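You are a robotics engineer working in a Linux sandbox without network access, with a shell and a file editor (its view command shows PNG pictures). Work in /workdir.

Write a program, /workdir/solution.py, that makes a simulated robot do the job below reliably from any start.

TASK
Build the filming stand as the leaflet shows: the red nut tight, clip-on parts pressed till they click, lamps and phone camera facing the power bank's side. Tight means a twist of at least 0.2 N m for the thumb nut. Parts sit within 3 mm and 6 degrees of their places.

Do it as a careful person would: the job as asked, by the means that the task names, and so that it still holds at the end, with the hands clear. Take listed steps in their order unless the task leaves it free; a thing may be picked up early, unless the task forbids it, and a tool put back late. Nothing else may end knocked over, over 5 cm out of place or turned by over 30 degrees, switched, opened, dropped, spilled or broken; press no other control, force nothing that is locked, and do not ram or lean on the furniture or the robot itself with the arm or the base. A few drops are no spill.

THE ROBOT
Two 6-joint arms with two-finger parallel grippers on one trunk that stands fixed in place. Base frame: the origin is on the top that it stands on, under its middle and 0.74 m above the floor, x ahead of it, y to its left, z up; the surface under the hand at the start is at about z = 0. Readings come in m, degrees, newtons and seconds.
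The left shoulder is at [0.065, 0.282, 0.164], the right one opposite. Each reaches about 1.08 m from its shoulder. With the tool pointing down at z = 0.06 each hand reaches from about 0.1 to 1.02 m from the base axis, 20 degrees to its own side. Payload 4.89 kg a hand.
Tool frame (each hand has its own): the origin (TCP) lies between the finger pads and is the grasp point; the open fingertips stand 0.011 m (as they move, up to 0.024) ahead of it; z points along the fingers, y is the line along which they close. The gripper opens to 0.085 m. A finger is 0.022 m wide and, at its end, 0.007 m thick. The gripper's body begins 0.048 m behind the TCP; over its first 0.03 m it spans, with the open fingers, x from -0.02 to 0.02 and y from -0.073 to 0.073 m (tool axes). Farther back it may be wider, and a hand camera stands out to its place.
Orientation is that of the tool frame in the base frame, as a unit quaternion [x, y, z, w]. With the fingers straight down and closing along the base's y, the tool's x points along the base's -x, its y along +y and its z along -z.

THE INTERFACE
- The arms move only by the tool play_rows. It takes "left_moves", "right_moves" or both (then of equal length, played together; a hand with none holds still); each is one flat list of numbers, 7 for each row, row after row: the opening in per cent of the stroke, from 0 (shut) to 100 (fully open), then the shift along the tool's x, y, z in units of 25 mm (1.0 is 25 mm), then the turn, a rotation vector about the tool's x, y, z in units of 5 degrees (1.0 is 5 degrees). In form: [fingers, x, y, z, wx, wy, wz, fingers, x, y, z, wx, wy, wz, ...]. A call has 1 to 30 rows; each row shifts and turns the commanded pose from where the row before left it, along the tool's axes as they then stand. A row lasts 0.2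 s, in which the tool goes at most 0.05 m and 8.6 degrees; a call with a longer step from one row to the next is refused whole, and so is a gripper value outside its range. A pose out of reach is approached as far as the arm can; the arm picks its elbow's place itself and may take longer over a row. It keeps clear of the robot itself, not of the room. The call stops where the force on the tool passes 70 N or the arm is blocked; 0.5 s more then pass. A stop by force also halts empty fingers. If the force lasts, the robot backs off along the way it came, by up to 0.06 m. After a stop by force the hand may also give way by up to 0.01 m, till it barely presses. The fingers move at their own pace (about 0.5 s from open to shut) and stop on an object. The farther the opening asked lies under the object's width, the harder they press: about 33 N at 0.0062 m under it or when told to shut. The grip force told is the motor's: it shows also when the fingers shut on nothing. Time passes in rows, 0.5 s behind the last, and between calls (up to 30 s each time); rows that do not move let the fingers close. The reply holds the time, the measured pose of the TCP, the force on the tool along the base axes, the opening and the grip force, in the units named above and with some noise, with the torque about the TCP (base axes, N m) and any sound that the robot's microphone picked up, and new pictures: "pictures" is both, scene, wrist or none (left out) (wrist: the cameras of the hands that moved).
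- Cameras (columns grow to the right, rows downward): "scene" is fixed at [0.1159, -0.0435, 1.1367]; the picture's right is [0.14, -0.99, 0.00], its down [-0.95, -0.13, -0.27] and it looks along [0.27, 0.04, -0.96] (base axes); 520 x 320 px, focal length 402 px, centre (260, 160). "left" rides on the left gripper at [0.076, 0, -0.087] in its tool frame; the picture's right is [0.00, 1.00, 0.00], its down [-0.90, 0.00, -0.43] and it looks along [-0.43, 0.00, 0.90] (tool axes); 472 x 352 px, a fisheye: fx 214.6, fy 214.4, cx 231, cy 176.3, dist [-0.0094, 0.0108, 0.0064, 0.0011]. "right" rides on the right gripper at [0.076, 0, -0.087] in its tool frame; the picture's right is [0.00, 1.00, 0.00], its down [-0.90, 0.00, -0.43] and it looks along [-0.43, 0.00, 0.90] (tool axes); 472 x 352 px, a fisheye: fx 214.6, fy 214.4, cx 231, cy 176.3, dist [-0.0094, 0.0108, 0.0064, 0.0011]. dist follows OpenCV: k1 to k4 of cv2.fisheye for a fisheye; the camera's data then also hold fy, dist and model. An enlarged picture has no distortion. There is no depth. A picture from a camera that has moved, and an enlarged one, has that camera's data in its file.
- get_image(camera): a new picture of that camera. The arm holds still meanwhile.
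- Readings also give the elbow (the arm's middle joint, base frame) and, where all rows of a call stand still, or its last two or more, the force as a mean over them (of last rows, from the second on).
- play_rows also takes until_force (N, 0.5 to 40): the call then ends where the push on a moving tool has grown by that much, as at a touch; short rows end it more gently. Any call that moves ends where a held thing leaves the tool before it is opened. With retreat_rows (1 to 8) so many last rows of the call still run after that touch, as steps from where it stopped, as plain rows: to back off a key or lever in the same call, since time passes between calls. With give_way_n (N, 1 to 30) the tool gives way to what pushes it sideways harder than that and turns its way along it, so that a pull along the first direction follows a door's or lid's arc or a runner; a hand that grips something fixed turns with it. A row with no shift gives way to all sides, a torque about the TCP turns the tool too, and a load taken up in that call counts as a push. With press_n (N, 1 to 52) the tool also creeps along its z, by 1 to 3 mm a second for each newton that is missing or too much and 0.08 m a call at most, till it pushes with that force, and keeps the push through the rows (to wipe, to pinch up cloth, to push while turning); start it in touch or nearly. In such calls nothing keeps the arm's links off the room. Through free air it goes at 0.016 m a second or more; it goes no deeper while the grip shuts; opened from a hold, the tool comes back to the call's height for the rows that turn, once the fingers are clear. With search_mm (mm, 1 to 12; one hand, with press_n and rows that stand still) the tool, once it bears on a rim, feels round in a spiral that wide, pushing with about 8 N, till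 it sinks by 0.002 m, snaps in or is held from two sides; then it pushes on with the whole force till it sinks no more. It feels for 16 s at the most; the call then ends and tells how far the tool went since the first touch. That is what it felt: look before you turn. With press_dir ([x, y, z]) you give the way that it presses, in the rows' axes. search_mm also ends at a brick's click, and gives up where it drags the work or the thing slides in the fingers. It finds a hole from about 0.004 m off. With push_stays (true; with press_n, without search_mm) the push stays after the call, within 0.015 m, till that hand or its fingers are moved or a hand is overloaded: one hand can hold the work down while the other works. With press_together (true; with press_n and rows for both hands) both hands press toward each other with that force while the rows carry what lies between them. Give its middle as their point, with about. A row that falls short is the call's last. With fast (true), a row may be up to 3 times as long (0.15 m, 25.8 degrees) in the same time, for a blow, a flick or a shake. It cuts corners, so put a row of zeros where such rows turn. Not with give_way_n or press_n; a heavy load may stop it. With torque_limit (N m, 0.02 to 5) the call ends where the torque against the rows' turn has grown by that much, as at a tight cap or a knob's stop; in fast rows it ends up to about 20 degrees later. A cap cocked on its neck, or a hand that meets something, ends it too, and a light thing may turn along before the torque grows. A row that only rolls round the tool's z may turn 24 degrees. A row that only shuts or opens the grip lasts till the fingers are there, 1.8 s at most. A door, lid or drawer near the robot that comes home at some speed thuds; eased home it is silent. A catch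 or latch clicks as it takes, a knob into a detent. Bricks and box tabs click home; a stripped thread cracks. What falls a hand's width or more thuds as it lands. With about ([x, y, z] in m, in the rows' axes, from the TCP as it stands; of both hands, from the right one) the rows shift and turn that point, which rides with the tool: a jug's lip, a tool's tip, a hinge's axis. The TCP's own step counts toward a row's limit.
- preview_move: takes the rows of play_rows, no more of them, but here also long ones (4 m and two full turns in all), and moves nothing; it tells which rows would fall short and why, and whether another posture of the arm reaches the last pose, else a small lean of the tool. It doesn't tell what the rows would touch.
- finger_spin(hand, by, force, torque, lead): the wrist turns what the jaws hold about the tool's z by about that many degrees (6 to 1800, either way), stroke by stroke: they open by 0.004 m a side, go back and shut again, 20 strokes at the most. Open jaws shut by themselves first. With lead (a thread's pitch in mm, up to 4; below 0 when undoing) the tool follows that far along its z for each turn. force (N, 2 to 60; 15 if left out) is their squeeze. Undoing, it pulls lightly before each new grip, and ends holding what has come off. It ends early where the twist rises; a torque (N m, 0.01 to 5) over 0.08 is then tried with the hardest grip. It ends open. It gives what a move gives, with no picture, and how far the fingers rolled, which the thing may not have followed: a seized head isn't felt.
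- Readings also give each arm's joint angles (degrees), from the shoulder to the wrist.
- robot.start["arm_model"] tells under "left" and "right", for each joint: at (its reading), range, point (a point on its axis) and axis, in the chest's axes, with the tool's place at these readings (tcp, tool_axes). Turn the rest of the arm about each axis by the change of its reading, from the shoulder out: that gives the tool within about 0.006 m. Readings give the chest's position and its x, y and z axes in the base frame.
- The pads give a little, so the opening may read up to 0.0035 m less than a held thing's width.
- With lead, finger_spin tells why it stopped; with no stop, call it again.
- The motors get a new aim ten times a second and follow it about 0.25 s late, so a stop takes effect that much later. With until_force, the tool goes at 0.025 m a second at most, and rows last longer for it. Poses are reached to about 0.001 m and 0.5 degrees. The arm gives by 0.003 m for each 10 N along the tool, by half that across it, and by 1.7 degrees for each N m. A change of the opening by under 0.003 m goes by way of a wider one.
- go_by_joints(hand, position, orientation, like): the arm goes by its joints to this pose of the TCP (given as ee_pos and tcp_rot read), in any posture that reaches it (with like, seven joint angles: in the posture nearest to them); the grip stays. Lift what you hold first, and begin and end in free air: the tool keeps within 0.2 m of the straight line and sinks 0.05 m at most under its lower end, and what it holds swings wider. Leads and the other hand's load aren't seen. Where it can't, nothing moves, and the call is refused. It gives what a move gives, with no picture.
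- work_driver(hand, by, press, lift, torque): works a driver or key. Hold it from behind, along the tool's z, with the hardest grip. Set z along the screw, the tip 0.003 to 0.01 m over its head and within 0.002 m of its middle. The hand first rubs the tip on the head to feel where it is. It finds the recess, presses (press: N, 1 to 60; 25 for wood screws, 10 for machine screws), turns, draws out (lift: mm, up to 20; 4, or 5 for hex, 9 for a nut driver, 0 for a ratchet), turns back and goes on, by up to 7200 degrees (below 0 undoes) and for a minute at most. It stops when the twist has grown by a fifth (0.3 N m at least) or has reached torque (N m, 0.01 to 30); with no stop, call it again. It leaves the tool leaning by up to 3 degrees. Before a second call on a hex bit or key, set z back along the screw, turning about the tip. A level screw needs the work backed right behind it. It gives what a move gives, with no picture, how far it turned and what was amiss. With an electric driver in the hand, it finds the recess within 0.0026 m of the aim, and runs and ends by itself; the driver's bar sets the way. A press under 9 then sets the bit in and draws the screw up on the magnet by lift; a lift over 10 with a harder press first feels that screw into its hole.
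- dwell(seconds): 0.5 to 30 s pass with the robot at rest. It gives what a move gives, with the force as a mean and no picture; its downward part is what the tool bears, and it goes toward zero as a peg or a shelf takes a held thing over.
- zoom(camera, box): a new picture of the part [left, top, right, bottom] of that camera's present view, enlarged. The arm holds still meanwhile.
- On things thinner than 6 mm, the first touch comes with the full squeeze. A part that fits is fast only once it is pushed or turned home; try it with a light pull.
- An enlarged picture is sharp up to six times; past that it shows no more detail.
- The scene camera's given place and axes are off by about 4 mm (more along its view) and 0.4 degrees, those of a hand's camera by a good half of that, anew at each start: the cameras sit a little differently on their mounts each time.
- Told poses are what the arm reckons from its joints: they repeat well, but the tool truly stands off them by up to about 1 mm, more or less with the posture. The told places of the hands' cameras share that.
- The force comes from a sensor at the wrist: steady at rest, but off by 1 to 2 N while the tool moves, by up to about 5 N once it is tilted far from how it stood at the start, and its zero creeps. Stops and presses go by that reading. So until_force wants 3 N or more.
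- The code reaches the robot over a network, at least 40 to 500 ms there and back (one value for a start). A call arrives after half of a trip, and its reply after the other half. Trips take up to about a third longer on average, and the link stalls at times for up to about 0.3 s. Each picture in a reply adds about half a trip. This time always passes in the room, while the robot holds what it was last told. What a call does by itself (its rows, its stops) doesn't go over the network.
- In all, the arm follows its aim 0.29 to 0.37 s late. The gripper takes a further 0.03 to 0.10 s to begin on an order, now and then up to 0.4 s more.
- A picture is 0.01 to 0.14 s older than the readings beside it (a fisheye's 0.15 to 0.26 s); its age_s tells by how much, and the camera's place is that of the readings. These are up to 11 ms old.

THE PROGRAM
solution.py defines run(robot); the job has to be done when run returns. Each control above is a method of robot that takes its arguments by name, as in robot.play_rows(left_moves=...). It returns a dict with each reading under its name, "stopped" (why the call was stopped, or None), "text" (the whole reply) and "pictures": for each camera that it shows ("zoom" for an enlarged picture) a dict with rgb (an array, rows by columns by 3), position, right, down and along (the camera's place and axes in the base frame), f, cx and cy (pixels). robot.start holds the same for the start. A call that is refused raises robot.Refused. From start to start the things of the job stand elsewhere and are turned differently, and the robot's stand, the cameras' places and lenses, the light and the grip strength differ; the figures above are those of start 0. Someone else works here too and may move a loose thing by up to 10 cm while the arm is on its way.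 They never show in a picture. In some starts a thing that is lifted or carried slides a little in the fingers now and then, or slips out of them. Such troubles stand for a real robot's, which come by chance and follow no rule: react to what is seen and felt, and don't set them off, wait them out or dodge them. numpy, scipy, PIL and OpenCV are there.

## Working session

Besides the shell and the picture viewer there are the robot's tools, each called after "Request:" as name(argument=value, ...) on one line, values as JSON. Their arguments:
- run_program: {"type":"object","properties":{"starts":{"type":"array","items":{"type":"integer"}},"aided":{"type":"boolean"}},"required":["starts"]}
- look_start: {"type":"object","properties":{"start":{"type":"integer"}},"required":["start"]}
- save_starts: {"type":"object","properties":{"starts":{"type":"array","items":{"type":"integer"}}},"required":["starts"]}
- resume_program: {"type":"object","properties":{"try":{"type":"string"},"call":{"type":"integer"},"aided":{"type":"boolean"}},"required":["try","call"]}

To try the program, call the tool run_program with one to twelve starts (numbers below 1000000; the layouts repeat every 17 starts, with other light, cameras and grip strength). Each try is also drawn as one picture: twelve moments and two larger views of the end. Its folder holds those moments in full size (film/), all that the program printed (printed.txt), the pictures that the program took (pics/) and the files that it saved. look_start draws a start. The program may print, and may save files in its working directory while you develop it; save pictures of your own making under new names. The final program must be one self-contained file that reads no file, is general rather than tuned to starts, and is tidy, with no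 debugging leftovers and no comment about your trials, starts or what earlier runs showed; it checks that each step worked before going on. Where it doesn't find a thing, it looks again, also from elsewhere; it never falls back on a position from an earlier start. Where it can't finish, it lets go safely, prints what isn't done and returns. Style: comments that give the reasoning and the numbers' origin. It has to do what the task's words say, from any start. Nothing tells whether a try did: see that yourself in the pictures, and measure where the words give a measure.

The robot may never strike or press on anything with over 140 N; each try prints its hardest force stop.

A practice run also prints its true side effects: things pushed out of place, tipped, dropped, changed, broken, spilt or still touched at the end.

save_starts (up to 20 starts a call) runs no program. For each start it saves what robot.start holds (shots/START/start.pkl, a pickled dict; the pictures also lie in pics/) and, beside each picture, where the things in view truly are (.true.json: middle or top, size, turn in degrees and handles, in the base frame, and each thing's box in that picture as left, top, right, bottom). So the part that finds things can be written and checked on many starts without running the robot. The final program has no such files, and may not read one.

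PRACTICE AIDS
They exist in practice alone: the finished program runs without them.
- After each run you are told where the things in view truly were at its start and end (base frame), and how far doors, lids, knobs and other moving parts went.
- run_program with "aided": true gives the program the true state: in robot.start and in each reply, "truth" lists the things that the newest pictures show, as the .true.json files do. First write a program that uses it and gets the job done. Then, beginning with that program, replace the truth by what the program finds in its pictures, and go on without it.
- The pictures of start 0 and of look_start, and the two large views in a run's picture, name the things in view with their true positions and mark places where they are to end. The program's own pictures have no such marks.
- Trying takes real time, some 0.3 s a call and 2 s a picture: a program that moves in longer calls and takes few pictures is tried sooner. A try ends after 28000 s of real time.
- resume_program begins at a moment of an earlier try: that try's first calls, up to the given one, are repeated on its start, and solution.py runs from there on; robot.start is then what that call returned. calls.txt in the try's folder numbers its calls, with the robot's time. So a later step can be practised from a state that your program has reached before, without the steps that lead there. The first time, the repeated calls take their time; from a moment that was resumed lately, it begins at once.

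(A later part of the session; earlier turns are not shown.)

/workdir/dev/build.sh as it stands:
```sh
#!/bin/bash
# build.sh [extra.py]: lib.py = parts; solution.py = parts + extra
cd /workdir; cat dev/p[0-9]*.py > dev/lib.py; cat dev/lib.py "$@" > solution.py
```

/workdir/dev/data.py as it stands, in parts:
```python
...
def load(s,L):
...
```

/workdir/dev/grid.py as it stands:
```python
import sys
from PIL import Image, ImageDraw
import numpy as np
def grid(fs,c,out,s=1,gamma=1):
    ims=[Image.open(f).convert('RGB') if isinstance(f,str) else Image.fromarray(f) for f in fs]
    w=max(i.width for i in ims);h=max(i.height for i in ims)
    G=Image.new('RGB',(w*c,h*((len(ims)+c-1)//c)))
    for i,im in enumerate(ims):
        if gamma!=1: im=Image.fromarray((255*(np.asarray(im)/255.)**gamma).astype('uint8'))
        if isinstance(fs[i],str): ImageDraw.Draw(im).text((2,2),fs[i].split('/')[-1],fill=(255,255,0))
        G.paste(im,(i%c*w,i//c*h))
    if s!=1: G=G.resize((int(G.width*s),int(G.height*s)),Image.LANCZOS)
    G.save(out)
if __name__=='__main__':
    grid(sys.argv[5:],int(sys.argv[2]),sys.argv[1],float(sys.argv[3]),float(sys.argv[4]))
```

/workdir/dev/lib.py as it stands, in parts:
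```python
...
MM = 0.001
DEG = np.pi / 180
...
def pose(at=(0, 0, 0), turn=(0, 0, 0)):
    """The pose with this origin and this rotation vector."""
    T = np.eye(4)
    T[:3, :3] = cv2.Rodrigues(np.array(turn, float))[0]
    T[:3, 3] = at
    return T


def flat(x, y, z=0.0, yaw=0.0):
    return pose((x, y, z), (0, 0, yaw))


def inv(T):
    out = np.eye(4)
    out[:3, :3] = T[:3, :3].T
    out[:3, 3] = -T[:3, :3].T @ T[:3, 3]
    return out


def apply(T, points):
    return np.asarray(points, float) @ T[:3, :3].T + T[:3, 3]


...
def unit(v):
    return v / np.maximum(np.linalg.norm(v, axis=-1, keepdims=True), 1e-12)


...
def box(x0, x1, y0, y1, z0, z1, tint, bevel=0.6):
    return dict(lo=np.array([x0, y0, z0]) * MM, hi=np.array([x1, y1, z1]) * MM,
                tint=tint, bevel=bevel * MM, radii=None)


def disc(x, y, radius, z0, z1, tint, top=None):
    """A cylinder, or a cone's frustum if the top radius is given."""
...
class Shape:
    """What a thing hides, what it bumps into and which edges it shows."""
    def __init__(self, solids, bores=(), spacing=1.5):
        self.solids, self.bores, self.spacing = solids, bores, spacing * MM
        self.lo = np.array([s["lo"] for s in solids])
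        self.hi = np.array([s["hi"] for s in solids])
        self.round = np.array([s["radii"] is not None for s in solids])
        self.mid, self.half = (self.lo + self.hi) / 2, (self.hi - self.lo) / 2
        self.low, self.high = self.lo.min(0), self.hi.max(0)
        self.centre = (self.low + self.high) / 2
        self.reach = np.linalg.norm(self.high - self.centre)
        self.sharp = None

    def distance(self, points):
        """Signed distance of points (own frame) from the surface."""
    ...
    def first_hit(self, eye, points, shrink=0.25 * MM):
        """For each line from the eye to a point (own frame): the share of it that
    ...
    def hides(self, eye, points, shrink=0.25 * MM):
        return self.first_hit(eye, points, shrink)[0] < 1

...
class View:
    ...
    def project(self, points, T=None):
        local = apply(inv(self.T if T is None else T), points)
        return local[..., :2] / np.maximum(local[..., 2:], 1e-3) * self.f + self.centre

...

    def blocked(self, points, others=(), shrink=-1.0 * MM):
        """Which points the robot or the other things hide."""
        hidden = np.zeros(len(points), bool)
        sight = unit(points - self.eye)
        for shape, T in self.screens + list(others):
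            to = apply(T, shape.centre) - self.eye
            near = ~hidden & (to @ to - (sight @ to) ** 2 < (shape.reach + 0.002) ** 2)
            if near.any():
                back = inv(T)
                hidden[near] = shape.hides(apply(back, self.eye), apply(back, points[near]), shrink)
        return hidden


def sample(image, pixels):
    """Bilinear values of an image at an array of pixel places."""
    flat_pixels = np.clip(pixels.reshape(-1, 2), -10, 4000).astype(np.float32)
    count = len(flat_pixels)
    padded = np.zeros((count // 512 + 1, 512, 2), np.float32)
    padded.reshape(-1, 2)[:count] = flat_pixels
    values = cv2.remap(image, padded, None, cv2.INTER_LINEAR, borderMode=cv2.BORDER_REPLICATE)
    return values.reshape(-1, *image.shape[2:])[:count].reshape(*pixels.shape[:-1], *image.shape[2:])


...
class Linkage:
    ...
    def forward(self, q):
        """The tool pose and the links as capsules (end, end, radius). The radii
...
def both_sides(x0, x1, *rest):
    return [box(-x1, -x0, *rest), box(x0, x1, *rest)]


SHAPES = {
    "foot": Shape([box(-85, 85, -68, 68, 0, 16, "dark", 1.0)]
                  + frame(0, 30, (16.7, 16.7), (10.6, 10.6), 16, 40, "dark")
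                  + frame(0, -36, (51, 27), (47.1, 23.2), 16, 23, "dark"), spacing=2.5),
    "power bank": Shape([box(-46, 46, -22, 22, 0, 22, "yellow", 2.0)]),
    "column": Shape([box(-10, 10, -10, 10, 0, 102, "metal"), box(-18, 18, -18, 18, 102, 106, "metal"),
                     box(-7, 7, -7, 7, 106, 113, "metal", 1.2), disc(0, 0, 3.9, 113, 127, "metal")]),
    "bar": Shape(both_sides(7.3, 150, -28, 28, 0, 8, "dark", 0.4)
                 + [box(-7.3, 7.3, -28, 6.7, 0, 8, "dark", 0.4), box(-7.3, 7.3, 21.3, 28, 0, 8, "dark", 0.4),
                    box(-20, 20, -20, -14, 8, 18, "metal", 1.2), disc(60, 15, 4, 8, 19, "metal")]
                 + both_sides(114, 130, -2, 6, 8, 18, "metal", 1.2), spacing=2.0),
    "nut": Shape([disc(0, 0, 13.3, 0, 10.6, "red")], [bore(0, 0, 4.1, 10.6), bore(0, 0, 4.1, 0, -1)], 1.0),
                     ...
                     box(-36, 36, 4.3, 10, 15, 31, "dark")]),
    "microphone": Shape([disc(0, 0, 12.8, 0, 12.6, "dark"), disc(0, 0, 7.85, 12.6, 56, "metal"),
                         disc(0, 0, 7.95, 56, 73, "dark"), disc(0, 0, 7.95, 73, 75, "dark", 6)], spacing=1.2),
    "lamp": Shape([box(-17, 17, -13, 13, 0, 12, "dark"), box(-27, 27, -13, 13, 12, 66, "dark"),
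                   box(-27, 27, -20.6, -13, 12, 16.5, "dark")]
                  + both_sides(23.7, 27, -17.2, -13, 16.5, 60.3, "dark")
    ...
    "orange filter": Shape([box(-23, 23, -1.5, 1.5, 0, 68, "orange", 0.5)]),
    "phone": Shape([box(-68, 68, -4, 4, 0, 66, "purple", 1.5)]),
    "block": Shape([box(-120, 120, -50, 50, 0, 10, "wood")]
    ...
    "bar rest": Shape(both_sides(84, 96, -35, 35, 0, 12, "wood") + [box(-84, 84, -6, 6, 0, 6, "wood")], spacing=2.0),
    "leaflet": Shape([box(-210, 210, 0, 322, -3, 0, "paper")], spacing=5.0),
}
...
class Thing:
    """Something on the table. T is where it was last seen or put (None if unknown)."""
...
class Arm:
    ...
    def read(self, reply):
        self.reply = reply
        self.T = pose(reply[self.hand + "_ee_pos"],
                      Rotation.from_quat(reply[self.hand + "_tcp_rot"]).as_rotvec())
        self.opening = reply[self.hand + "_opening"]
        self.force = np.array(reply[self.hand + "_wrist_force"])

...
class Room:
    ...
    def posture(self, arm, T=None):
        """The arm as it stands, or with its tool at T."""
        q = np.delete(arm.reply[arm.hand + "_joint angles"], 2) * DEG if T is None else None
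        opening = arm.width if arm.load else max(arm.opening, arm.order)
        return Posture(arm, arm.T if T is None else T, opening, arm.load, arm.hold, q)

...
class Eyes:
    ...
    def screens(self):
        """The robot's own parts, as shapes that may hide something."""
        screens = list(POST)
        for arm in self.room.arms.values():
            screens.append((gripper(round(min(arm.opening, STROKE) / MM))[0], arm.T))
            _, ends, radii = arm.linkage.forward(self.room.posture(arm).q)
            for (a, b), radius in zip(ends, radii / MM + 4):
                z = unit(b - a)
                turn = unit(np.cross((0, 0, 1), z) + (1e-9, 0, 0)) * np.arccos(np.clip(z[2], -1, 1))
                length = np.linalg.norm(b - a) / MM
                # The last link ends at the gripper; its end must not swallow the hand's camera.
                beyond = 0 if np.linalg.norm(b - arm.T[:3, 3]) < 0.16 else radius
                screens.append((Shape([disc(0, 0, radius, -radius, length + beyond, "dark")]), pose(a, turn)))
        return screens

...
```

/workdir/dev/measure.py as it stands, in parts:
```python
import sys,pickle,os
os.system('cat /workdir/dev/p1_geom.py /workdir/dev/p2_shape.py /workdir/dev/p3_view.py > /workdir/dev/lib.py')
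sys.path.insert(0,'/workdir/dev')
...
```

View /tmp/g.png

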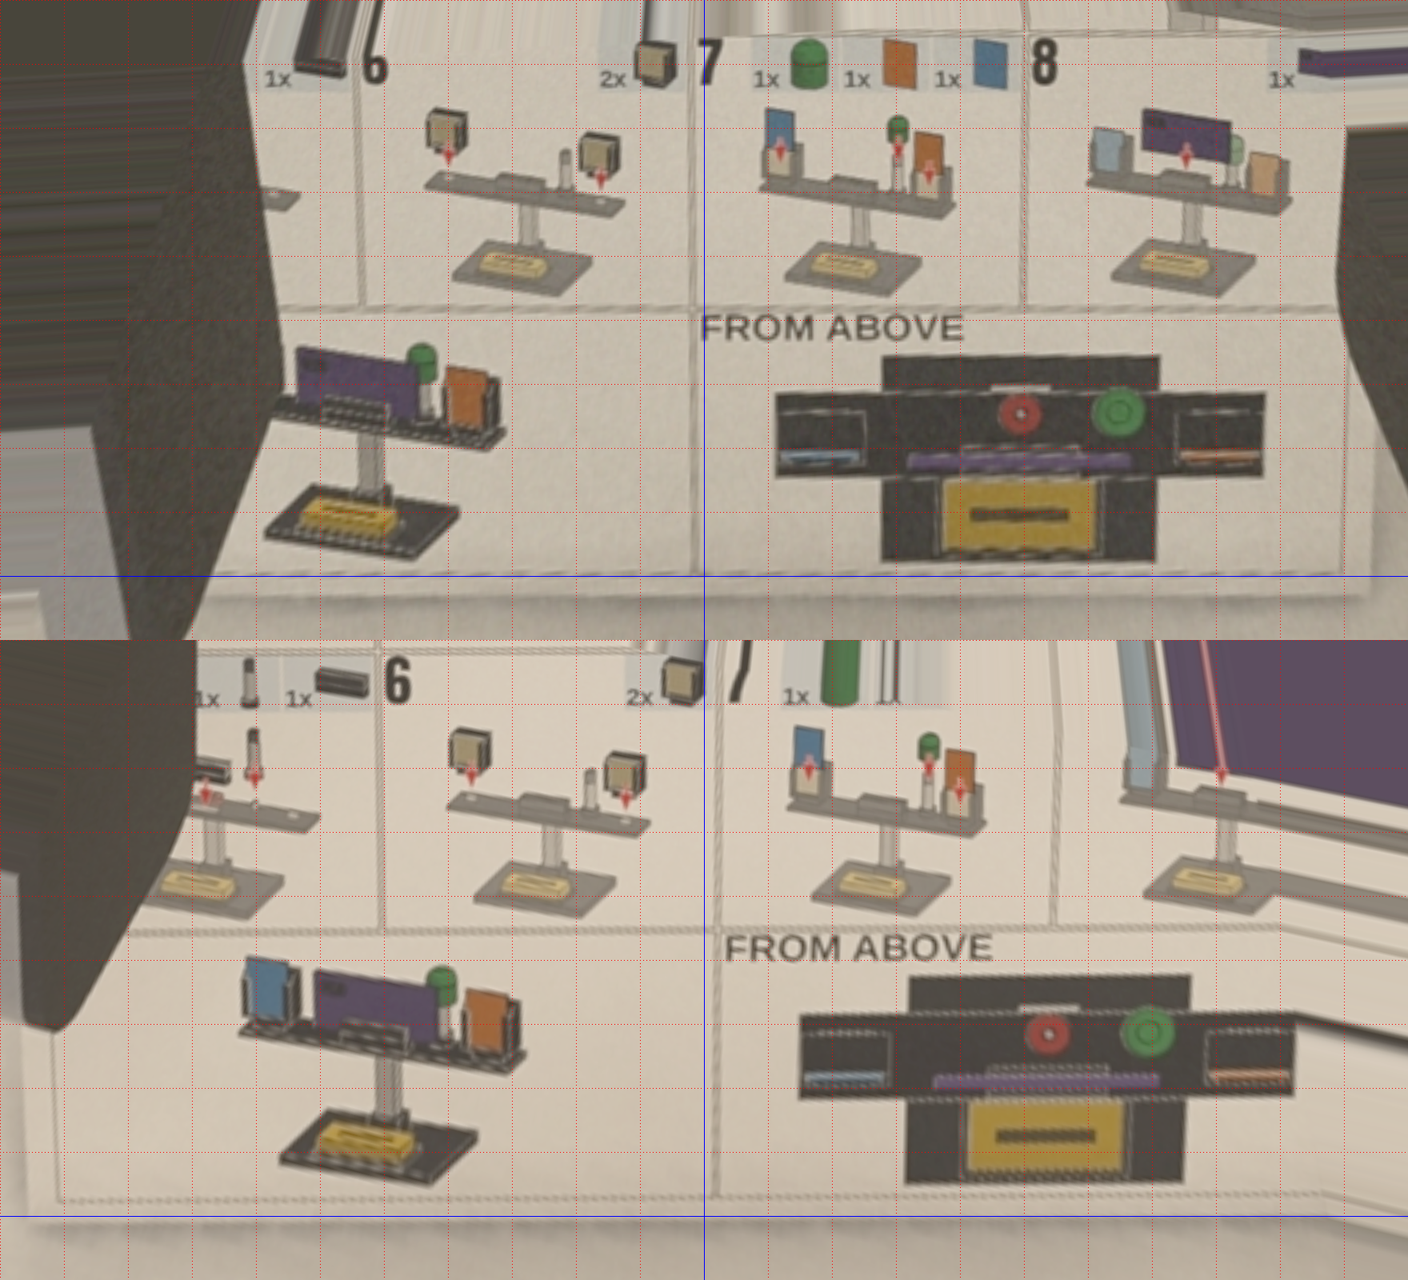

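```bash
cd /workdir/dev && python3 - <<'E'
import re
s=open('p3_view.py').read()
old=s[s.index("    def blocked(self, points"):s.index("def sample(")]
new='''    def blocked(self, points, others=()):
        """Which points the robot or the other things hide."""
        return hidden(self.eye, points, self.screens + list(others), 1.0 * MM)

    @functools.cached_property
    def ground(self):
        """For every fourth pixel, where its ray meets the table's plane, and
        whether that is a spot of the table which the robot doesn't hide."""
        columns, rows = np.meshgrid(*[np.arange(1.5, n, 4) for n in self.size])
        local = (np.stack([columns, rows], -1).reshape(-1, 2) - self.centre) / self.f
        rays = np.column_stack([local, np.ones(len(local))]) @ self.T[:3, :3].T
        points = self.eye + rays * self.eye[2] / np.maximum(-rays[:, 2:], 0.05)
        free = (points[:, 0] > -0.1) & (points[:, 0] < 0.85) & (abs(points[:, 1]) < 0.63)
        free[free] = ~hidden(self.eye, points[free], self.screens, 4 * MM)
        return points, free.reshape(rows.shape)

    def open_table(self, others):
        """A picture that is 1 where neither the robot nor these things cover the table."""
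        points, free = self.ground
        free = free & ~hidden(self.eye, points, others, 4 * MM).reshape(free.shape)
        return cv2.resize(free.astype(np.float32), tuple(self.size), interpolation=cv2.INTER_NEAREST)

    @functools.cached_property
    def tints(self):
        """For each tint, a picture of how surely (0 to 255) a pixel has it.

        Exposure and colour cast change from picture to picture, so colours are
        taken relative to the pale table, the brighter half of what is seen of it."""
        rgb = cv2.GaussianBlur(self.rgb.astype(np.float32), (0, 0), 0.8)
        free = self.ground[1]
        table = rgb[2::4, 2::4][free] if free.mean() > 0.05 else rgb[2::4, 2::4].reshape(-1, 3)
        table = np.median(table[table.min(1) >= np.median(table.min(1))], axis=0)
        level = np.log(rgb / (table + 1) + 0.06)
        red, green, blue = level.transpose(2, 0, 1)
        chroma = (red - blue) + 1j * (2 * green - red - blue)
        strength = np.abs(chroma)
        # Shadows reach down to 0.6 of the table's brightness, the dark parts up to 0.45.
        dim = ramp(level.max(2), -0.45, -0.72)
        tints = {name: ramp(strength, *span) * ramp(np.abs(np.angle(chroma / np.exp(1j * hue * DEG))) / DEG, 2 * wide, wide)
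                 for name, (hue, wide, span) in HUES.items()}
        tints["dark"] = dim * ramp(strength, 0.38, 0.22)
        tints["ink"] = np.maximum(dim, ramp(strength, 0.15, 0.3))
        tints["pale"] = 1 - tints["ink"]
        # Bare metal mirrors the table; only its fine edges give it away.
        slope = np.hypot(*np.gradient(self.soft.mean(2)))
        slope = ramp(slope - cv2.blur(slope, (9, 9)), 0.001, 0.005)
        slope[cv2.dilate(cv2.erode(tints["ink"], np.ones((5, 5))), np.ones((11, 11))) > 0.6] = 0
        tints["metal"] = ramp(cv2.GaussianBlur(slope, (0, 0), 0.005 * self.f / self.eye[2]), 0, 0.2)
        return {name: (255 * value).astype(np.uint8) for name, value in tints.items()}


# Hue (degrees), its spread, and the strengths over which a colour comes to count,
# in the plane of log(R/B) and log(G^2/RB)
HUES = {"red": (-37, 12, (0.35, 0.7)), "orange": (11, 7, (0.7, 0.95)), "wood": (7, 10, (0.22, 0.38)),
        "yellow": (33, 8, (0.35, 0.65)), "green": (95, 20, (0.25, 0.5)), "blue": (188, 15, (0.12, 0.25)),
        "purple": (252, 18, (0.18, 0.36))}


def ramp(value, none, full):
    return np.clip((value - none) / (full - none), 0, 1)


def hidden(eye, points, things, margin):
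    """Which points lie behind any of these (shape, pose) pairs, grown by the margin."""
    behind = np.zeros(len(points), bool)
    sight = unit(points - eye)
    for shape, T in things:
        to = apply(T, shape.centre) - eye
        near = ~behind & (to @ to - (sight @ to) ** 2 < (shape.reach + 2 * margin) ** 2)
        if near.any():
            back = inv(T)
            behind[near] = shape.hides(apply(back, eye), apply(back, points[near]), -margin)
    return behind


'''
s=s.replace(old,new)
open('p3_view.py','w').write(s)

s=open('p5_parts.py').read()
s=s.replace('''"power bank": Shape([box(-46, 46, -22, 22, 0, 22, "yellow", 2.0)]),''','''"power bank": Shape([box(-46, 46, -22, 22, 0, 22, "yellow", 2.0), box(-29, 29, -3.5, 3.5, 21, 22.05, "dark")]),''')
s=s.replace('''box(-27, 27, -20.6, -13, 12, 16.5, "dark")]''','''box(-27, 27, -20.6, -13, 12, 16.5, "dark"), box(-23, 23, -13.05, -12, 17, 63, "pale")]''')
s=s.replace('''"phone": Shape([box(-68, 68, -4, 4, 0, 66, "purple", 1.5)]),''','''"phone": Shape([box(-68, 68, -4, 4, 0, 66, "purple", 1.5), box(-57, -31, -4.05, -3, 45, 57, "dark"),
                    box(-63, 63, 3, 4.05, 5, 61, "dark")]),''')
s=s.replace('''"leaflet": Shape([box(-210, 210, 0, 322, -3, 0, "paper")], spacing=5.0),''','''# The leaflet leans; the two finished stands printed at its foot serve to find it.
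    "leaflet": Shape([box(25, 179, 36, 62, -3, 0.3, "ink", 0), box(59, 145, 10, 74, -3, 0.3, "ink", 0),
                      box(-141, -60, 52, 72, -3, 0.05, "ink"), box(-125, -80, 15, 29, -3, 0.05, "ink"),
                      box(-210, 210, 0, 322, -3, 0, "pale"), box(-200, 200, 30, 310, -20, -3, "pale")], spacing=4.0),''')
s=s.replace('''box(-20, 20, -20, -14, 8, 18, "metal", 1.2), disc(60, 15, 4, 8, 19, "metal")]
                 + both_sides(114, 130, -2, 6, 8, 18, "metal", 1.2)''','''box(-20, 20, -20, -14, 8, 18, "pale", 1.2), disc(60, 15, 4, 8, 19, "pale")]
                 + both_sides(114, 130, -2, 6, 8, 18, "pale", 1.2)''').replace('disc(0, 0, 7.85, 12.6, 56, "metal")','disc(0, 0, 7.85, 12.6, 56, "pale")')
open('p5_parts.py','w').write(s)

s=open('p2_shape.py').read()
s=s.replace('''        self.sharp = None

    def distance''','''        self.tints = np.array([s["tint"] for s in solids])
        self.sharp = None

    def distance''')
open('p2_shape.py','w').write(s)

s=open('p7_eyes.py').read()
s=s.replace('''            _, ends, radii = arm.linkage.forward(self.room.posture(arm).q)
''','''            screens.append((Shape([disc(0, 0, 76, 0, 25, "dark")]), flat(*arm.linkage.base[:2])))
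            _, ends, radii = arm.linkage.forward(self.room.posture(arm).q)
''')
s=s.replace('''screens.append((Shape([disc(0, 0, radius, -radius, length + beyond, "dark")]), pose(a, turn)))''','''screens.append((Shape([disc(0, 0, radius, -0.5 * radius, length + beyond, "dark")]), pose(a, turn)))''')
open('p7_eyes.py','w').write(s)
E
cat > p8_find.py <<'E'
# ----------------------------------------------------------------------------
# Finding a thing whose place is not known
# ----------------------------------------------------------------------------

CELL = 0.0025
TABLE = (0.0, -0.58, 0.72, 0.58)  # the part of the table that is searched: x and y, from and to


def tint_maps(tint, views, others, area, levels):
    """Maps of the area at these heights: the share of the views that see the
    tint there. Only where a thing of that tint really is do all views agree."""
    size = tuple(int((area[k + 2] - area[k]) / CELL) for k in (0, 1))
    sums = np.zeros((len(levels), size[1], size[0], 2), np.float32)
    for view in views:
        valid = view.open_table(others)
        layers = cv2.GaussianBlur(np.dstack([view.tints[tint] / np.float32(255) * valid, valid]),
                                  (0, 0), 0.4 * CELL * view.f / view.eye[2])
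        lens = np.array([[view.f, 0, view.centre[0]], [0, view.f, view.centre[1]], [0, 0, 1]])
        for total, z in zip(sums, levels):
            plane = np.array([[CELL, 0, area[0]], [0, CELL, area[1]], [0, 0, z], [0, 0, 1]])
            total += cv2.warpPerspective(layers, lens @ inv(view.T)[:3] @ plane, size,
                                         flags=cv2.INTER_LINEAR | cv2.WARP_INVERSE_MAP)
    return (sums[..., 0] / (sums[..., 1] + 0.25)) ** 2


def sightings(shape, rest, views, others, area, yaws, count):
    """The poses (rest, turned by one of the yaws and shifted) at which the shape
    is best filled by its main tint while a band round it is free of it."""
    tint = shape.tints[0]
    body = Shape([s for s in shape.solids if s["tint"] == tint])
    heights = apply(rest, body.skin(0.02))[:, 2]
    levels = np.linspace(heights.min() + 0.003, heights.max() - 0.002, 2 + int(np.ptp(heights) / 0.018))
    maps = tint_maps(tint, views, others, area, levels)
    middle = apply(rest, body.centre) * (1, 1, 0)
    half = int((body.reach + 0.012) / CELL)
    across = np.stack(np.meshgrid(*[np.arange(-half, half + 1) * CELL] * 2), -1).reshape(-1, 2)
    local = apply(inv(rest), np.vstack([np.column_stack([across + middle[:2], np.full(len(across), z)]) for z in levels]))
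    depth = body.distance(local)
    inside, band = depth < 0.5 * CELL, (depth > 0.004) & (depth < 0.011)
    if tint == "ink":
        band = (depth > 0.004) & (depth < 0.025) & (abs(local[:, 2]) < 0.003)
    kernels = (inside / inside.sum() - band / band.sum()).astype(np.float32).reshape(len(levels), 2 * half + 1, -1)
    best, turned = np.zeros(maps.shape[1:]), np.zeros(maps.shape[1:])
    # The step moves the shape's far end by 6 mm.
    for yaw in np.arange(*yaws, 0.006 / body.reach):
        spin = cv2.getRotationMatrix2D((half, half), -yaw / DEG, 1)
        score = sum(cv2.filter2D(m, -1, cv2.warpAffine(k, spin, k.shape), borderType=cv2.BORDER_CONSTANT)
                    for m, k in zip(maps, kernels))
        turned[score > best] = yaw
        best = np.maximum(best, score)
    found = []
    while len(found) < count and best.max() > max([0.05] + [0.5 * s for s, _ in found]):
        row, column = np.unravel_index(best.argmax(), best.shape)
        place = flat(area[0] + column * CELL, area[1] + row * CELL, 0, turned[row, column])
        found.append((best[row, column], place @ pose(-middle) @ rest))
        cv2.circle(best, (int(column), int(row)), 8, 0, -1)
    return found


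def likeness(shape, T, views, others=()):
    """0 to 1: how well the pictures show each of the shape's tints where it should be."""
    skin, shares = shape.skin(0.004), {}
    points = apply(T, skin)
    for view in views:
        pixels = view.project(points)
        seen = view.inside(pixels)
        seen[seen] = ~view.blocked(points[seen], others)
        if seen.any():
            eye = apply(inv(T), view.eye)
            depth, solid = shape.first_hit(eye, skin[seen], 0.0)
            # Points near the outline are left out: a ray must pass through 1.5 mm of the thing.
            solid_enough = np.isfinite(depth) & np.isfinite(shape.first_hit(eye, skin[seen], 0.7 * MM)[0])
            for tint in set(shape.tints[solid[solid_enough]]):
                at = pixels[seen][solid_enough & (shape.tints[solid] == tint)]
                shares.setdefault(tint, []).extend(sample(view.tints[tint], at) / 255)
    weights = [min(len(values), 20) for values in shares.values()]
    return np.average([np.mean(values) for values in shares.values()], weights=weights) if shares else 0.0
E
./build.sh; cat > /tmp/t.py <<'E'
import sys,time; sys.path.insert(0,'/workdir/dev')
import lib as L, data, numpy as np, cv2, grid
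from lib import *
order=['leaflet','foot','bar','block','bar rest','left lamp','right lamp','cradle','microphone','power bank','nut','windshield','phone','blue filter','orange filter','column']
for s in map(int,sys.argv[1:]):
    room,eyes,views,truth=data.load(s,L)
    views=[v for v in views if v.spot!='cal']
    done=[]
    print('start',s)
    for n in order:
        t0=time.time()
        S=Thing(n).shape; T=truth[n]
        rest=pose((0,0,0.0),(55*DEG,0,0)) if n=='leaflet' else flat(0,0,{'bar':0.011,'phone':.01,'blue filter':.01,'orange filter':.01}.get(n,0))
        others=[(Thing(m).shape,truth[m]) for m in done if m=='leaflet' or Thing(m).shape.tints[0]==S.tints[0]]
        yaws=(-130*DEG,-50*DEG) if n=='leaflet' else (0,np.pi)
        if S.round.all(): yaws=(0,1e-6)
        f=sightings(S,rest,views,others,TABLE,yaws,4)
        ts=[truth['left lamp'],truth['right lamp']] if 'lamp' in n else [T]
        print(' ',n.ljust(14),' | '.join(f'{sc:.2f} {min(np.linalg.norm(apply(U,S.centre)-apply(W,S.centre)) for W in ts)/MM:4.0f}mm' for sc,U in f),f'{time.time()-t0:.1f}s')
        done.append(n)
E
python3 /tmp/t.py 29 19
```

```text
start 29
  leaflet        0.60    3mm | 0.55  478mm | 0.51  444mm | 0.51  415mm 2.9s
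  foot           0.35    6mm | 0.28   16mm | 0.26   25mm | 0.24   26mm 1.2s
  bar            0.74    2mm | 0.63   22mm | 0.63   18mm | 0.59   42mm 1.0s
  block          0.34    2mm | 0.30   23mm | 0.26   43mm | 0.26   20mm 1.4s
  bar rest       0.59    4mm 0.9s
  left lamp      0.47   11mm | 0.46   10mm | 0.38   10mm | 0.37  417mm 1.3s
  right lamp     0.46   10mm | 0.37  417mm | 0.36   11mm | 0.33   31mm 1.3s
  cradle         0.75    4mm | 0.48   18mm | 0.45   24mm 0.7s
  microphone     0.42    5mm 0.4s
  power bank     0.64    5mm | 0.40   24mm | 0.39   17mm 0.8s
  nut            0.74    4mm 0.2s
  windshield     0.71    4mm 0.2s
  phone          0.37    3mm | 0.31   20mm | 0.31   23mm | 0.25   43mm 1.2s
  blue filter    0.39    3mm | 0.20   20mm 1.1s
  orange filter  0.46    5mm 1.1s
  column         0.26  542mm | 0.25  563mm | 0.21  520mm | 0.21  497mm 2.1s
start 19
  leaflet        0.54  515mm | 0.54  360mm | 0.54    7mm | 0.52  348mm 2.9s
  foot           0.34    5mm | 0.25   19mm | 0.25   24mm | 0.25   28mm 1.5s
  bar            0.78    9mm | 0.68   14mm | 0.68   31mm | 0.65   35mm 1.2s
  block          0.34    1mm | 0.30   19mm | 0.27   39mm | 0.26   24mm 1.8s
  bar rest       0.36    3mm 1.0s
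  left lamp      0.57    4mm | 0.34   24mm | 0.32  663mm | 0.32   11mm 1.4s
  right lamp     0.32  663mm | 0.32   11mm | 0.29  666mm | 0.25  684mm 1.4s
  cradle         0.45    1mm | 0.30  642mm | 0.27   22mm | 0.27  626mm 0.8s
  microphone     0.28    6mm | 0.21   16mm | 0.15   56mm | 0.14  251mm 0.4s
  power bank     0.63    4mm | 0.37   25mm | 0.37   17mm 0.8s
  nut            0.65    3mm 0.2s
  windshield     0.71    4mm 0.2s
  phone          0.43    3mm | 0.36   17mm | 0.36   23mm | 0.29   46mm 1.2s
  blue filter    0.35    6mm | 0.19   26mm 1.1s
  orange filter  0.51    4mm | 0.29   23mm 1.1s
  column         0.23   57mm | 0.22   17mm | 0.22   12mm | 0.20  530mm 2.0s
```

```bash
cd /workdir/dev && cat > /tmp/t2.py <<'E'
import sys,time; sys.path.insert(0,'/workdir/dev')
import lib as L, data, numpy as np, cv2, grid
from lib import *
out=[]
for s in map(int,sys.argv[1:]):
    room,eyes,views,truth=data.load(s,L)
    views=[v for v in views if v.spot!='cal']
    T=truth['column']; done=set()
    for v in views:
        p=v.project(apply(T,(0,0,0.09)))
        if v.inside(p,20) and v.spot not in done:
            done.add(v.spot)
            c=lambda im: cv2.resize(cv2.getRectSubPix(im,(110,110),tuple(p)),None,fx=1.5,fy=1.5)
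            out.append(c(v.rgb))
    out+= [out[-1]*0]*(4-len(done))
grid.grid(out,8,'/tmp/g.png',1,1)
E
python3 /tmp/t2.py 17 18 19 20 21 22 23 24 25 26 27 28 29 30 31 32
```

```text
(no output)
```

View /tmp/g.png

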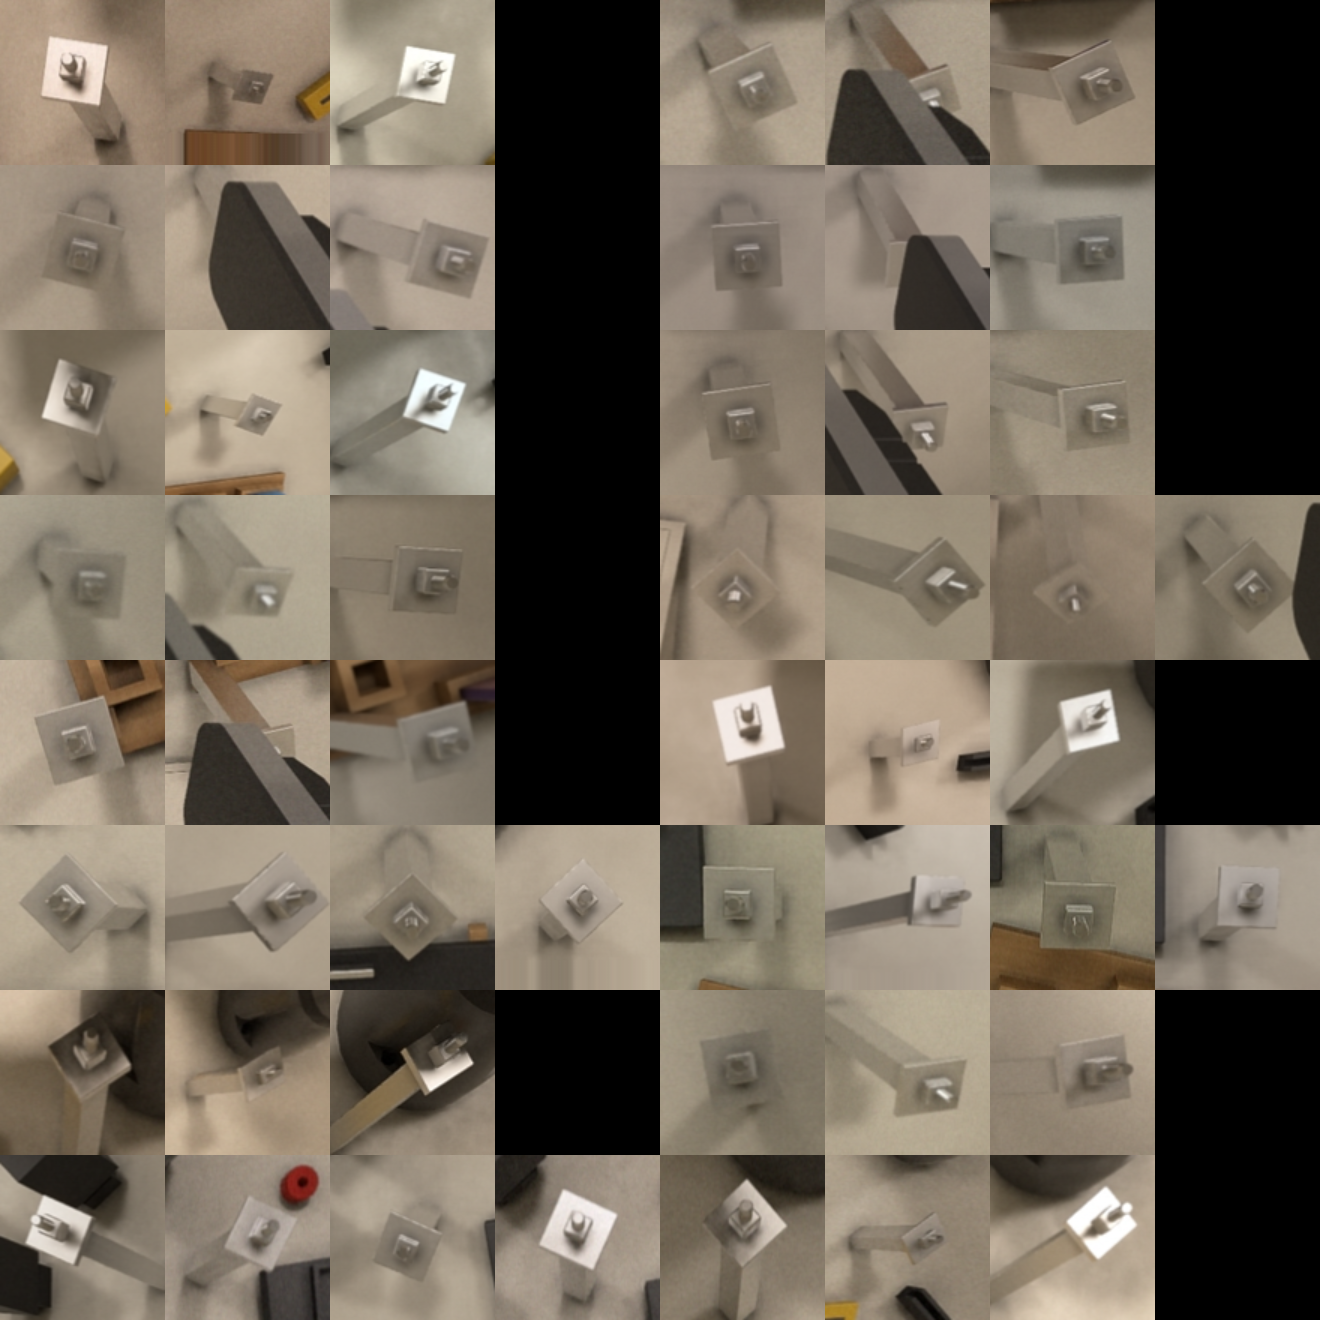

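```bash
cd /workdir/dev && python3 - <<'E'
s=open('p5_parts.py').read()
old=s[s.index('    "column": Shape('):s.index('    "bar": Shape(')]
s=s.replace(old,'''    "column": Shape([box(-7, 7, -7, 7, 106, 113, "metal", 1.2), disc(0, 0, 3.9, 113, 127, "metal"),
                     box(-10, 10, -10, 10, 0, 102, "pale"), box(-18, 18, -18, 18, 102, 106, "pale")]),
''')
open('p5_parts.py','w').write(s)
E
./build.sh; cat > /tmp/t.py <<'E'
import sys,time; sys.path.insert(0,'/workdir/dev')
import lib as L, data, numpy as np, cv2, grid
from lib import *
out=[]
for s in map(int,sys.argv[1:]):
    room,eyes,views,truth=data.load(s,L)
    views=[v for v in views if v.spot!='cal']
    n='column'; S=Thing(n).shape; T=truth[n]
    for others in ([(SHAPES['leaflet'],truth['leaflet'])],[(Thing(m).shape,truth[m]) for m in truth if m not in (n,'block')]):
        f=sightings(S,np.eye(4),views,others,TABLE,(0,1e-6),5)
        print(s,' | '.join(f'{sc:.2f} {np.linalg.norm(U[:2,3]-T[:2,3])/MM:4.0f}mm' for sc,U in f))
    if len(out)<4:
        m=tint_maps('metal',views,others,TABLE,[0.115])[0]; im=np.dstack([(255*m**.5).astype('uint8')]*3)
        cv2.circle(im,(int(T[0,3]/CELL),int((T[1,3]+.58)/CELL)),12,(255,0,0)); out.append(im)
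grid.grid(out,4,'/tmp/g.png',1.3)
E
python3 /tmp/t.py 29 19 23 25 17 18 20 21 22 24 26 27 28 30 31 32 33
```

```text
29 0.40  535mm | 0.40  365mm | 0.40  449mm | 0.38  469mm | 0.38  515mm
29 0.40  535mm | 0.40  365mm | 0.40  449mm | 0.38  469mm | 0.38  515mm
19 0.46  512mm | 0.38  430mm | 0.38  198mm | 0.34  462mm | 0.31  180mm
19 0.45  512mm | 0.38  430mm | 0.38  198mm | 0.37  462mm | 0.31  180mm
23 0.43  501mm | 0.39  523mm | 0.38  507mm | 0.34  501mm | 0.34  515mm
23 0.43  501mm | 0.39  523mm | 0.38  507mm | 0.34  501mm | 0.34  515mm
25 0.37  483mm | 0.34  466mm | 0.33  209mm | 0.32   15mm | 0.32  154mm
25 0.37  483mm | 0.34  466mm | 0.33  209mm | 0.33  555mm | 0.32   15mm
17 0.33   16mm | 0.33   17mm | 0.32   18mm | 0.31  138mm | 0.30  178mm
17 0.33   16mm | 0.33   17mm | 0.32   18mm | 0.31  138mm | 0.30  178mm
18 0.40  492mm | 0.39  494mm | 0.37  502mm | 0.37  493mm | 0.37  514mm
18 0.40  492mm | 0.39  494mm | 0.37  502mm | 0.37  493mm | 0.37  514mm
20 0.42  460mm | 0.38  523mm | 0.35   18mm | 0.35   17mm | 0.34  506mm
20 0.42  460mm | 0.38  523mm | 0.35   18mm | 0.35   17mm | 0.34  506mm
21 0.37   17mm | 0.34  360mm | 0.34   20mm | 0.33   17mm | 0.32  399mm
21 0.37   17mm | 0.34  360mm | 0.34   20mm | 0.33   17mm | 0.32  399mm
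22 0.47  534mm | 0.38  532mm | 0.37  525mm | 0.33  210mm | 0.33  522mm
22 0.47  534mm | 0.38  532mm | 0.37  525mm | 0.33  210mm | 0.33  522mm
24 0.42  509mm | 0.34   59mm | 0.31  103mm | 0.29  578mm | 0.28   10mm
24 0.42  509mm | 0.39  407mm | 0.34   59mm | 0.31  103mm | 0.29  578mm
26 0.42  270mm | 0.36   19mm | 0.34   14mm | 0.29   20mm | 0.28  609mm
26 0.42  270mm | 0.36   19mm | 0.34   14mm | 0.30  457mm | 0.29   20mm
27 0.36  298mm | 0.35  394mm | 0.35  307mm | 0.29  401mm | 0.29  265mm
27 0.36  298mm | 0.35  394mm | 0.35  307mm | 0.34  341mm | 0.29  401mm
28 0.43  285mm | 0.34  533mm | 0.31  511mm | 0.31  310mm | 0.31  352mm
28 0.43  285mm | 0.34  533mm | 0.33   65mm | 0.32  199mm | 0.31  511mm
30 0.38  519mm | 0.30  423mm | 0.29  328mm | 0.28   17mm | 0.28   13mm
30 0.39  487mm | 0.38  519mm | 0.37  219mm | 0.30  423mm | 0.29  393mm
31 0.42  420mm | 0.40  346mm | 0.34  365mm | 0.34  327mm | 0.34  384mm
31 0.42  420mm | 0.40  346mm | 0.34  365mm | 0.34  327mm | 0.34  384mm
32 0.47  485mm | 0.36  431mm | 0.35  474mm | 0.34  401mm | 0.33  173mm
32 0.47  485mm | 0.36  431mm | 0.35  474mm | 0.34  401mm | 0.33  173mm
33 0.40  493mm | 0.39  457mm | 0.34  476mm | 0.27  409mm | 0.27  510mm
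33 0.40  493mm | 0.39  457mm | 0.38  493mm | 0.34  476mm | 0.29  581mm
```

View /tmp/g.png

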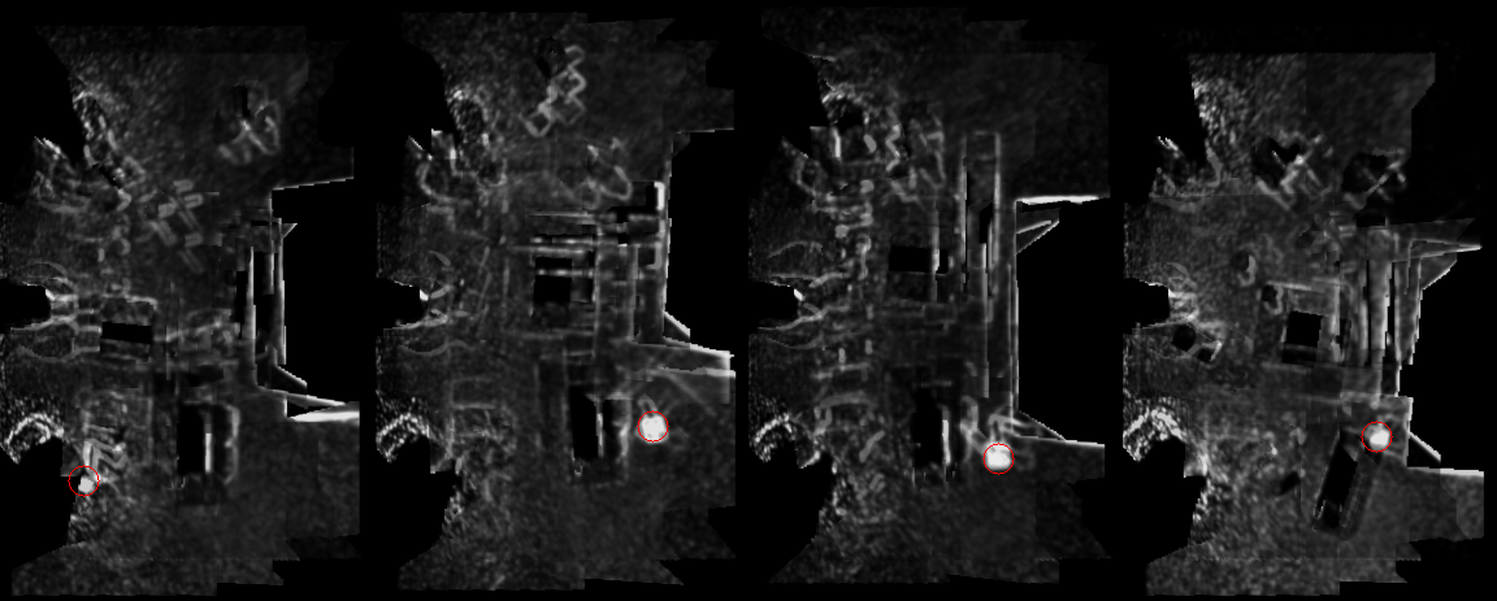

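```bash
cd /workdir/dev && python3 - <<'E'
s=open('p5_parts.py').read()
old=s[s.index('    "column": Shape('):s.index('    "bar": Shape(')]
s=s.replace(old,'''    "column": Shape([box(-18, 18, -18, 18, 102, 106, "metal"), box(-7, 7, -7, 7, 106, 113, "metal", 1.2),
                     disc(0, 0, 3.9, 113, 127, "pale"), box(-10, 10, -10, 10, 0, 102, "pale")]),
''')
open('p5_parts.py','w').write(s)
s=open('p8_find.py').read()
s=s.replace("inside, band = depth < 0.5 * CELL, (depth > 0.004) & (depth < 0.011)","inside, band = depth < 0.5 * CELL, (depth > 0.004) & (depth < 0.011)\n    if tint == 'metal':\n        band = (depth > 0.008) & (depth < 0.016)")
s=s.replace("half = int((body.reach + 0.012) / CELL)","half = int((body.reach + 0.016) / CELL)")
open('p8_find.py','w').write(s)
E
./build.sh; sed -i 's/,\[(Thing(m).shape,truth\[m\]) for m in truth if m not in (n,.block.)\]):/,):/; s/(0,1e-6),5/(0,1.57),4/' /tmp/t.py; python3 /tmp/t.py 29 19 23 25 17 18 20 21 22 24 26 27 28 30 31 32 33
```

```text
29 0.39   13mm | 0.35  523mm | 0.30  451mm | 0.28  501mm
19 0.62    6mm | 0.33   15mm
23 0.67    3mm | 0.35   17mm
25 0.48    7mm | 0.26  339mm | 0.25  417mm | 0.25  198mm
17 0.68    0mm
18 0.49    2mm | 0.30   20mm | 0.28  507mm | 0.27  493mm
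20 0.66    2mm | 0.35   21mm
21 0.69    2mm | 0.39   18mm
22 0.64    3mm | 0.32  531mm
24 0.65    4mm | 0.33   79mm
26 0.75    4mm
27 0.69    2mm | 0.36   20mm
28 0.70    5mm
30 0.67    3mm
31 0.69    4mm | 0.36  410mm
32 0.57    3mm | 0.30  479mm
33 0.61    6mm
```

```bash
cd /workdir/dev && grep -n "def calib" -A32 measure.py
```

```text
54:def calib(cam,names,it=3):
55-  for _ in range(it):
56-    obs=[]
57-    for j,n in enumerate(names):
58-        fn,d,T,views=parts[n]; S=fn(d)
59-        for v in views:
60-            F=Fit(S,T,[v],free(T,.004,n not in ROUND))
61-            for t in F.traces: obs.append((j,v,t.local,t.pixels+t.gap[:,None]*t.normal,t.normal,t.sure*t.weight*(abs(t.gap)<3),t.scale))
62-    def res(x):
63-        M=pose(x[:3],x[3:6]); r=[x[:3]/.003,x[3:6]/.005]
64-        for j,v,l,m,nr,w,sc in obs:
65-            T=parts[names[j]][2]@flat(x[6+3*j],x[7+3*j],0,x[8+3*j])
66-            r.append(((v.project(apply(T,l),v.told@M)-m)*nr).sum(1)*w/sc/.0003)
67-        r.append(x[6:]/.05)
68-        return np.concatenate(r)
69-    x=least_squares(res,np.zeros(6+3*len(names)),loss='cauchy',x_scale=.001).x
70-    mounts[cam]=pose(x[:3],x[3:6])
71-    for j,n in enumerate(names): parts[n][2]=parts[n][2]@flat(x[6+3*j],x[7+3*j],0,x[8+3*j])
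72-  print(cam,np.round(x[:3]*1000,2),np.round(x[3:6]/DEG,3))
73-def dims(n):
74-    fn,d,T,views=parts[n]
75-    oth=[(parts[k][0](parts[k][1]),parts[k][2]) for k in('phone','blue','orange','block') if k!=n and n in('phone','blue','orange','block')]
76-    for w in (1.2,.8,.5):
77-      for k in d:
78-        vals=d[k]+np.linspace(-w,w,9); sc=[]
79-        for val in vals:
80-            S=fn({**d,k:val}); s=0
81-            for v in views:
82-                t=Trace(v,S,parts[n][2],oth,.0003)
83-                if len(t.points): r=t.slope[:,t.radius]; s+=((r/(r+.02)-.25)*t.weight).sum()
84-            sc.append(s)
85-        d[k]=round(float(vals[np.argmax(sc)]),2)
86-      F=Fit(fn(d),parts[n][2],views,free(parts[n][2],.002,n not in ROUND),oth); parts[n][2]=F.T
```

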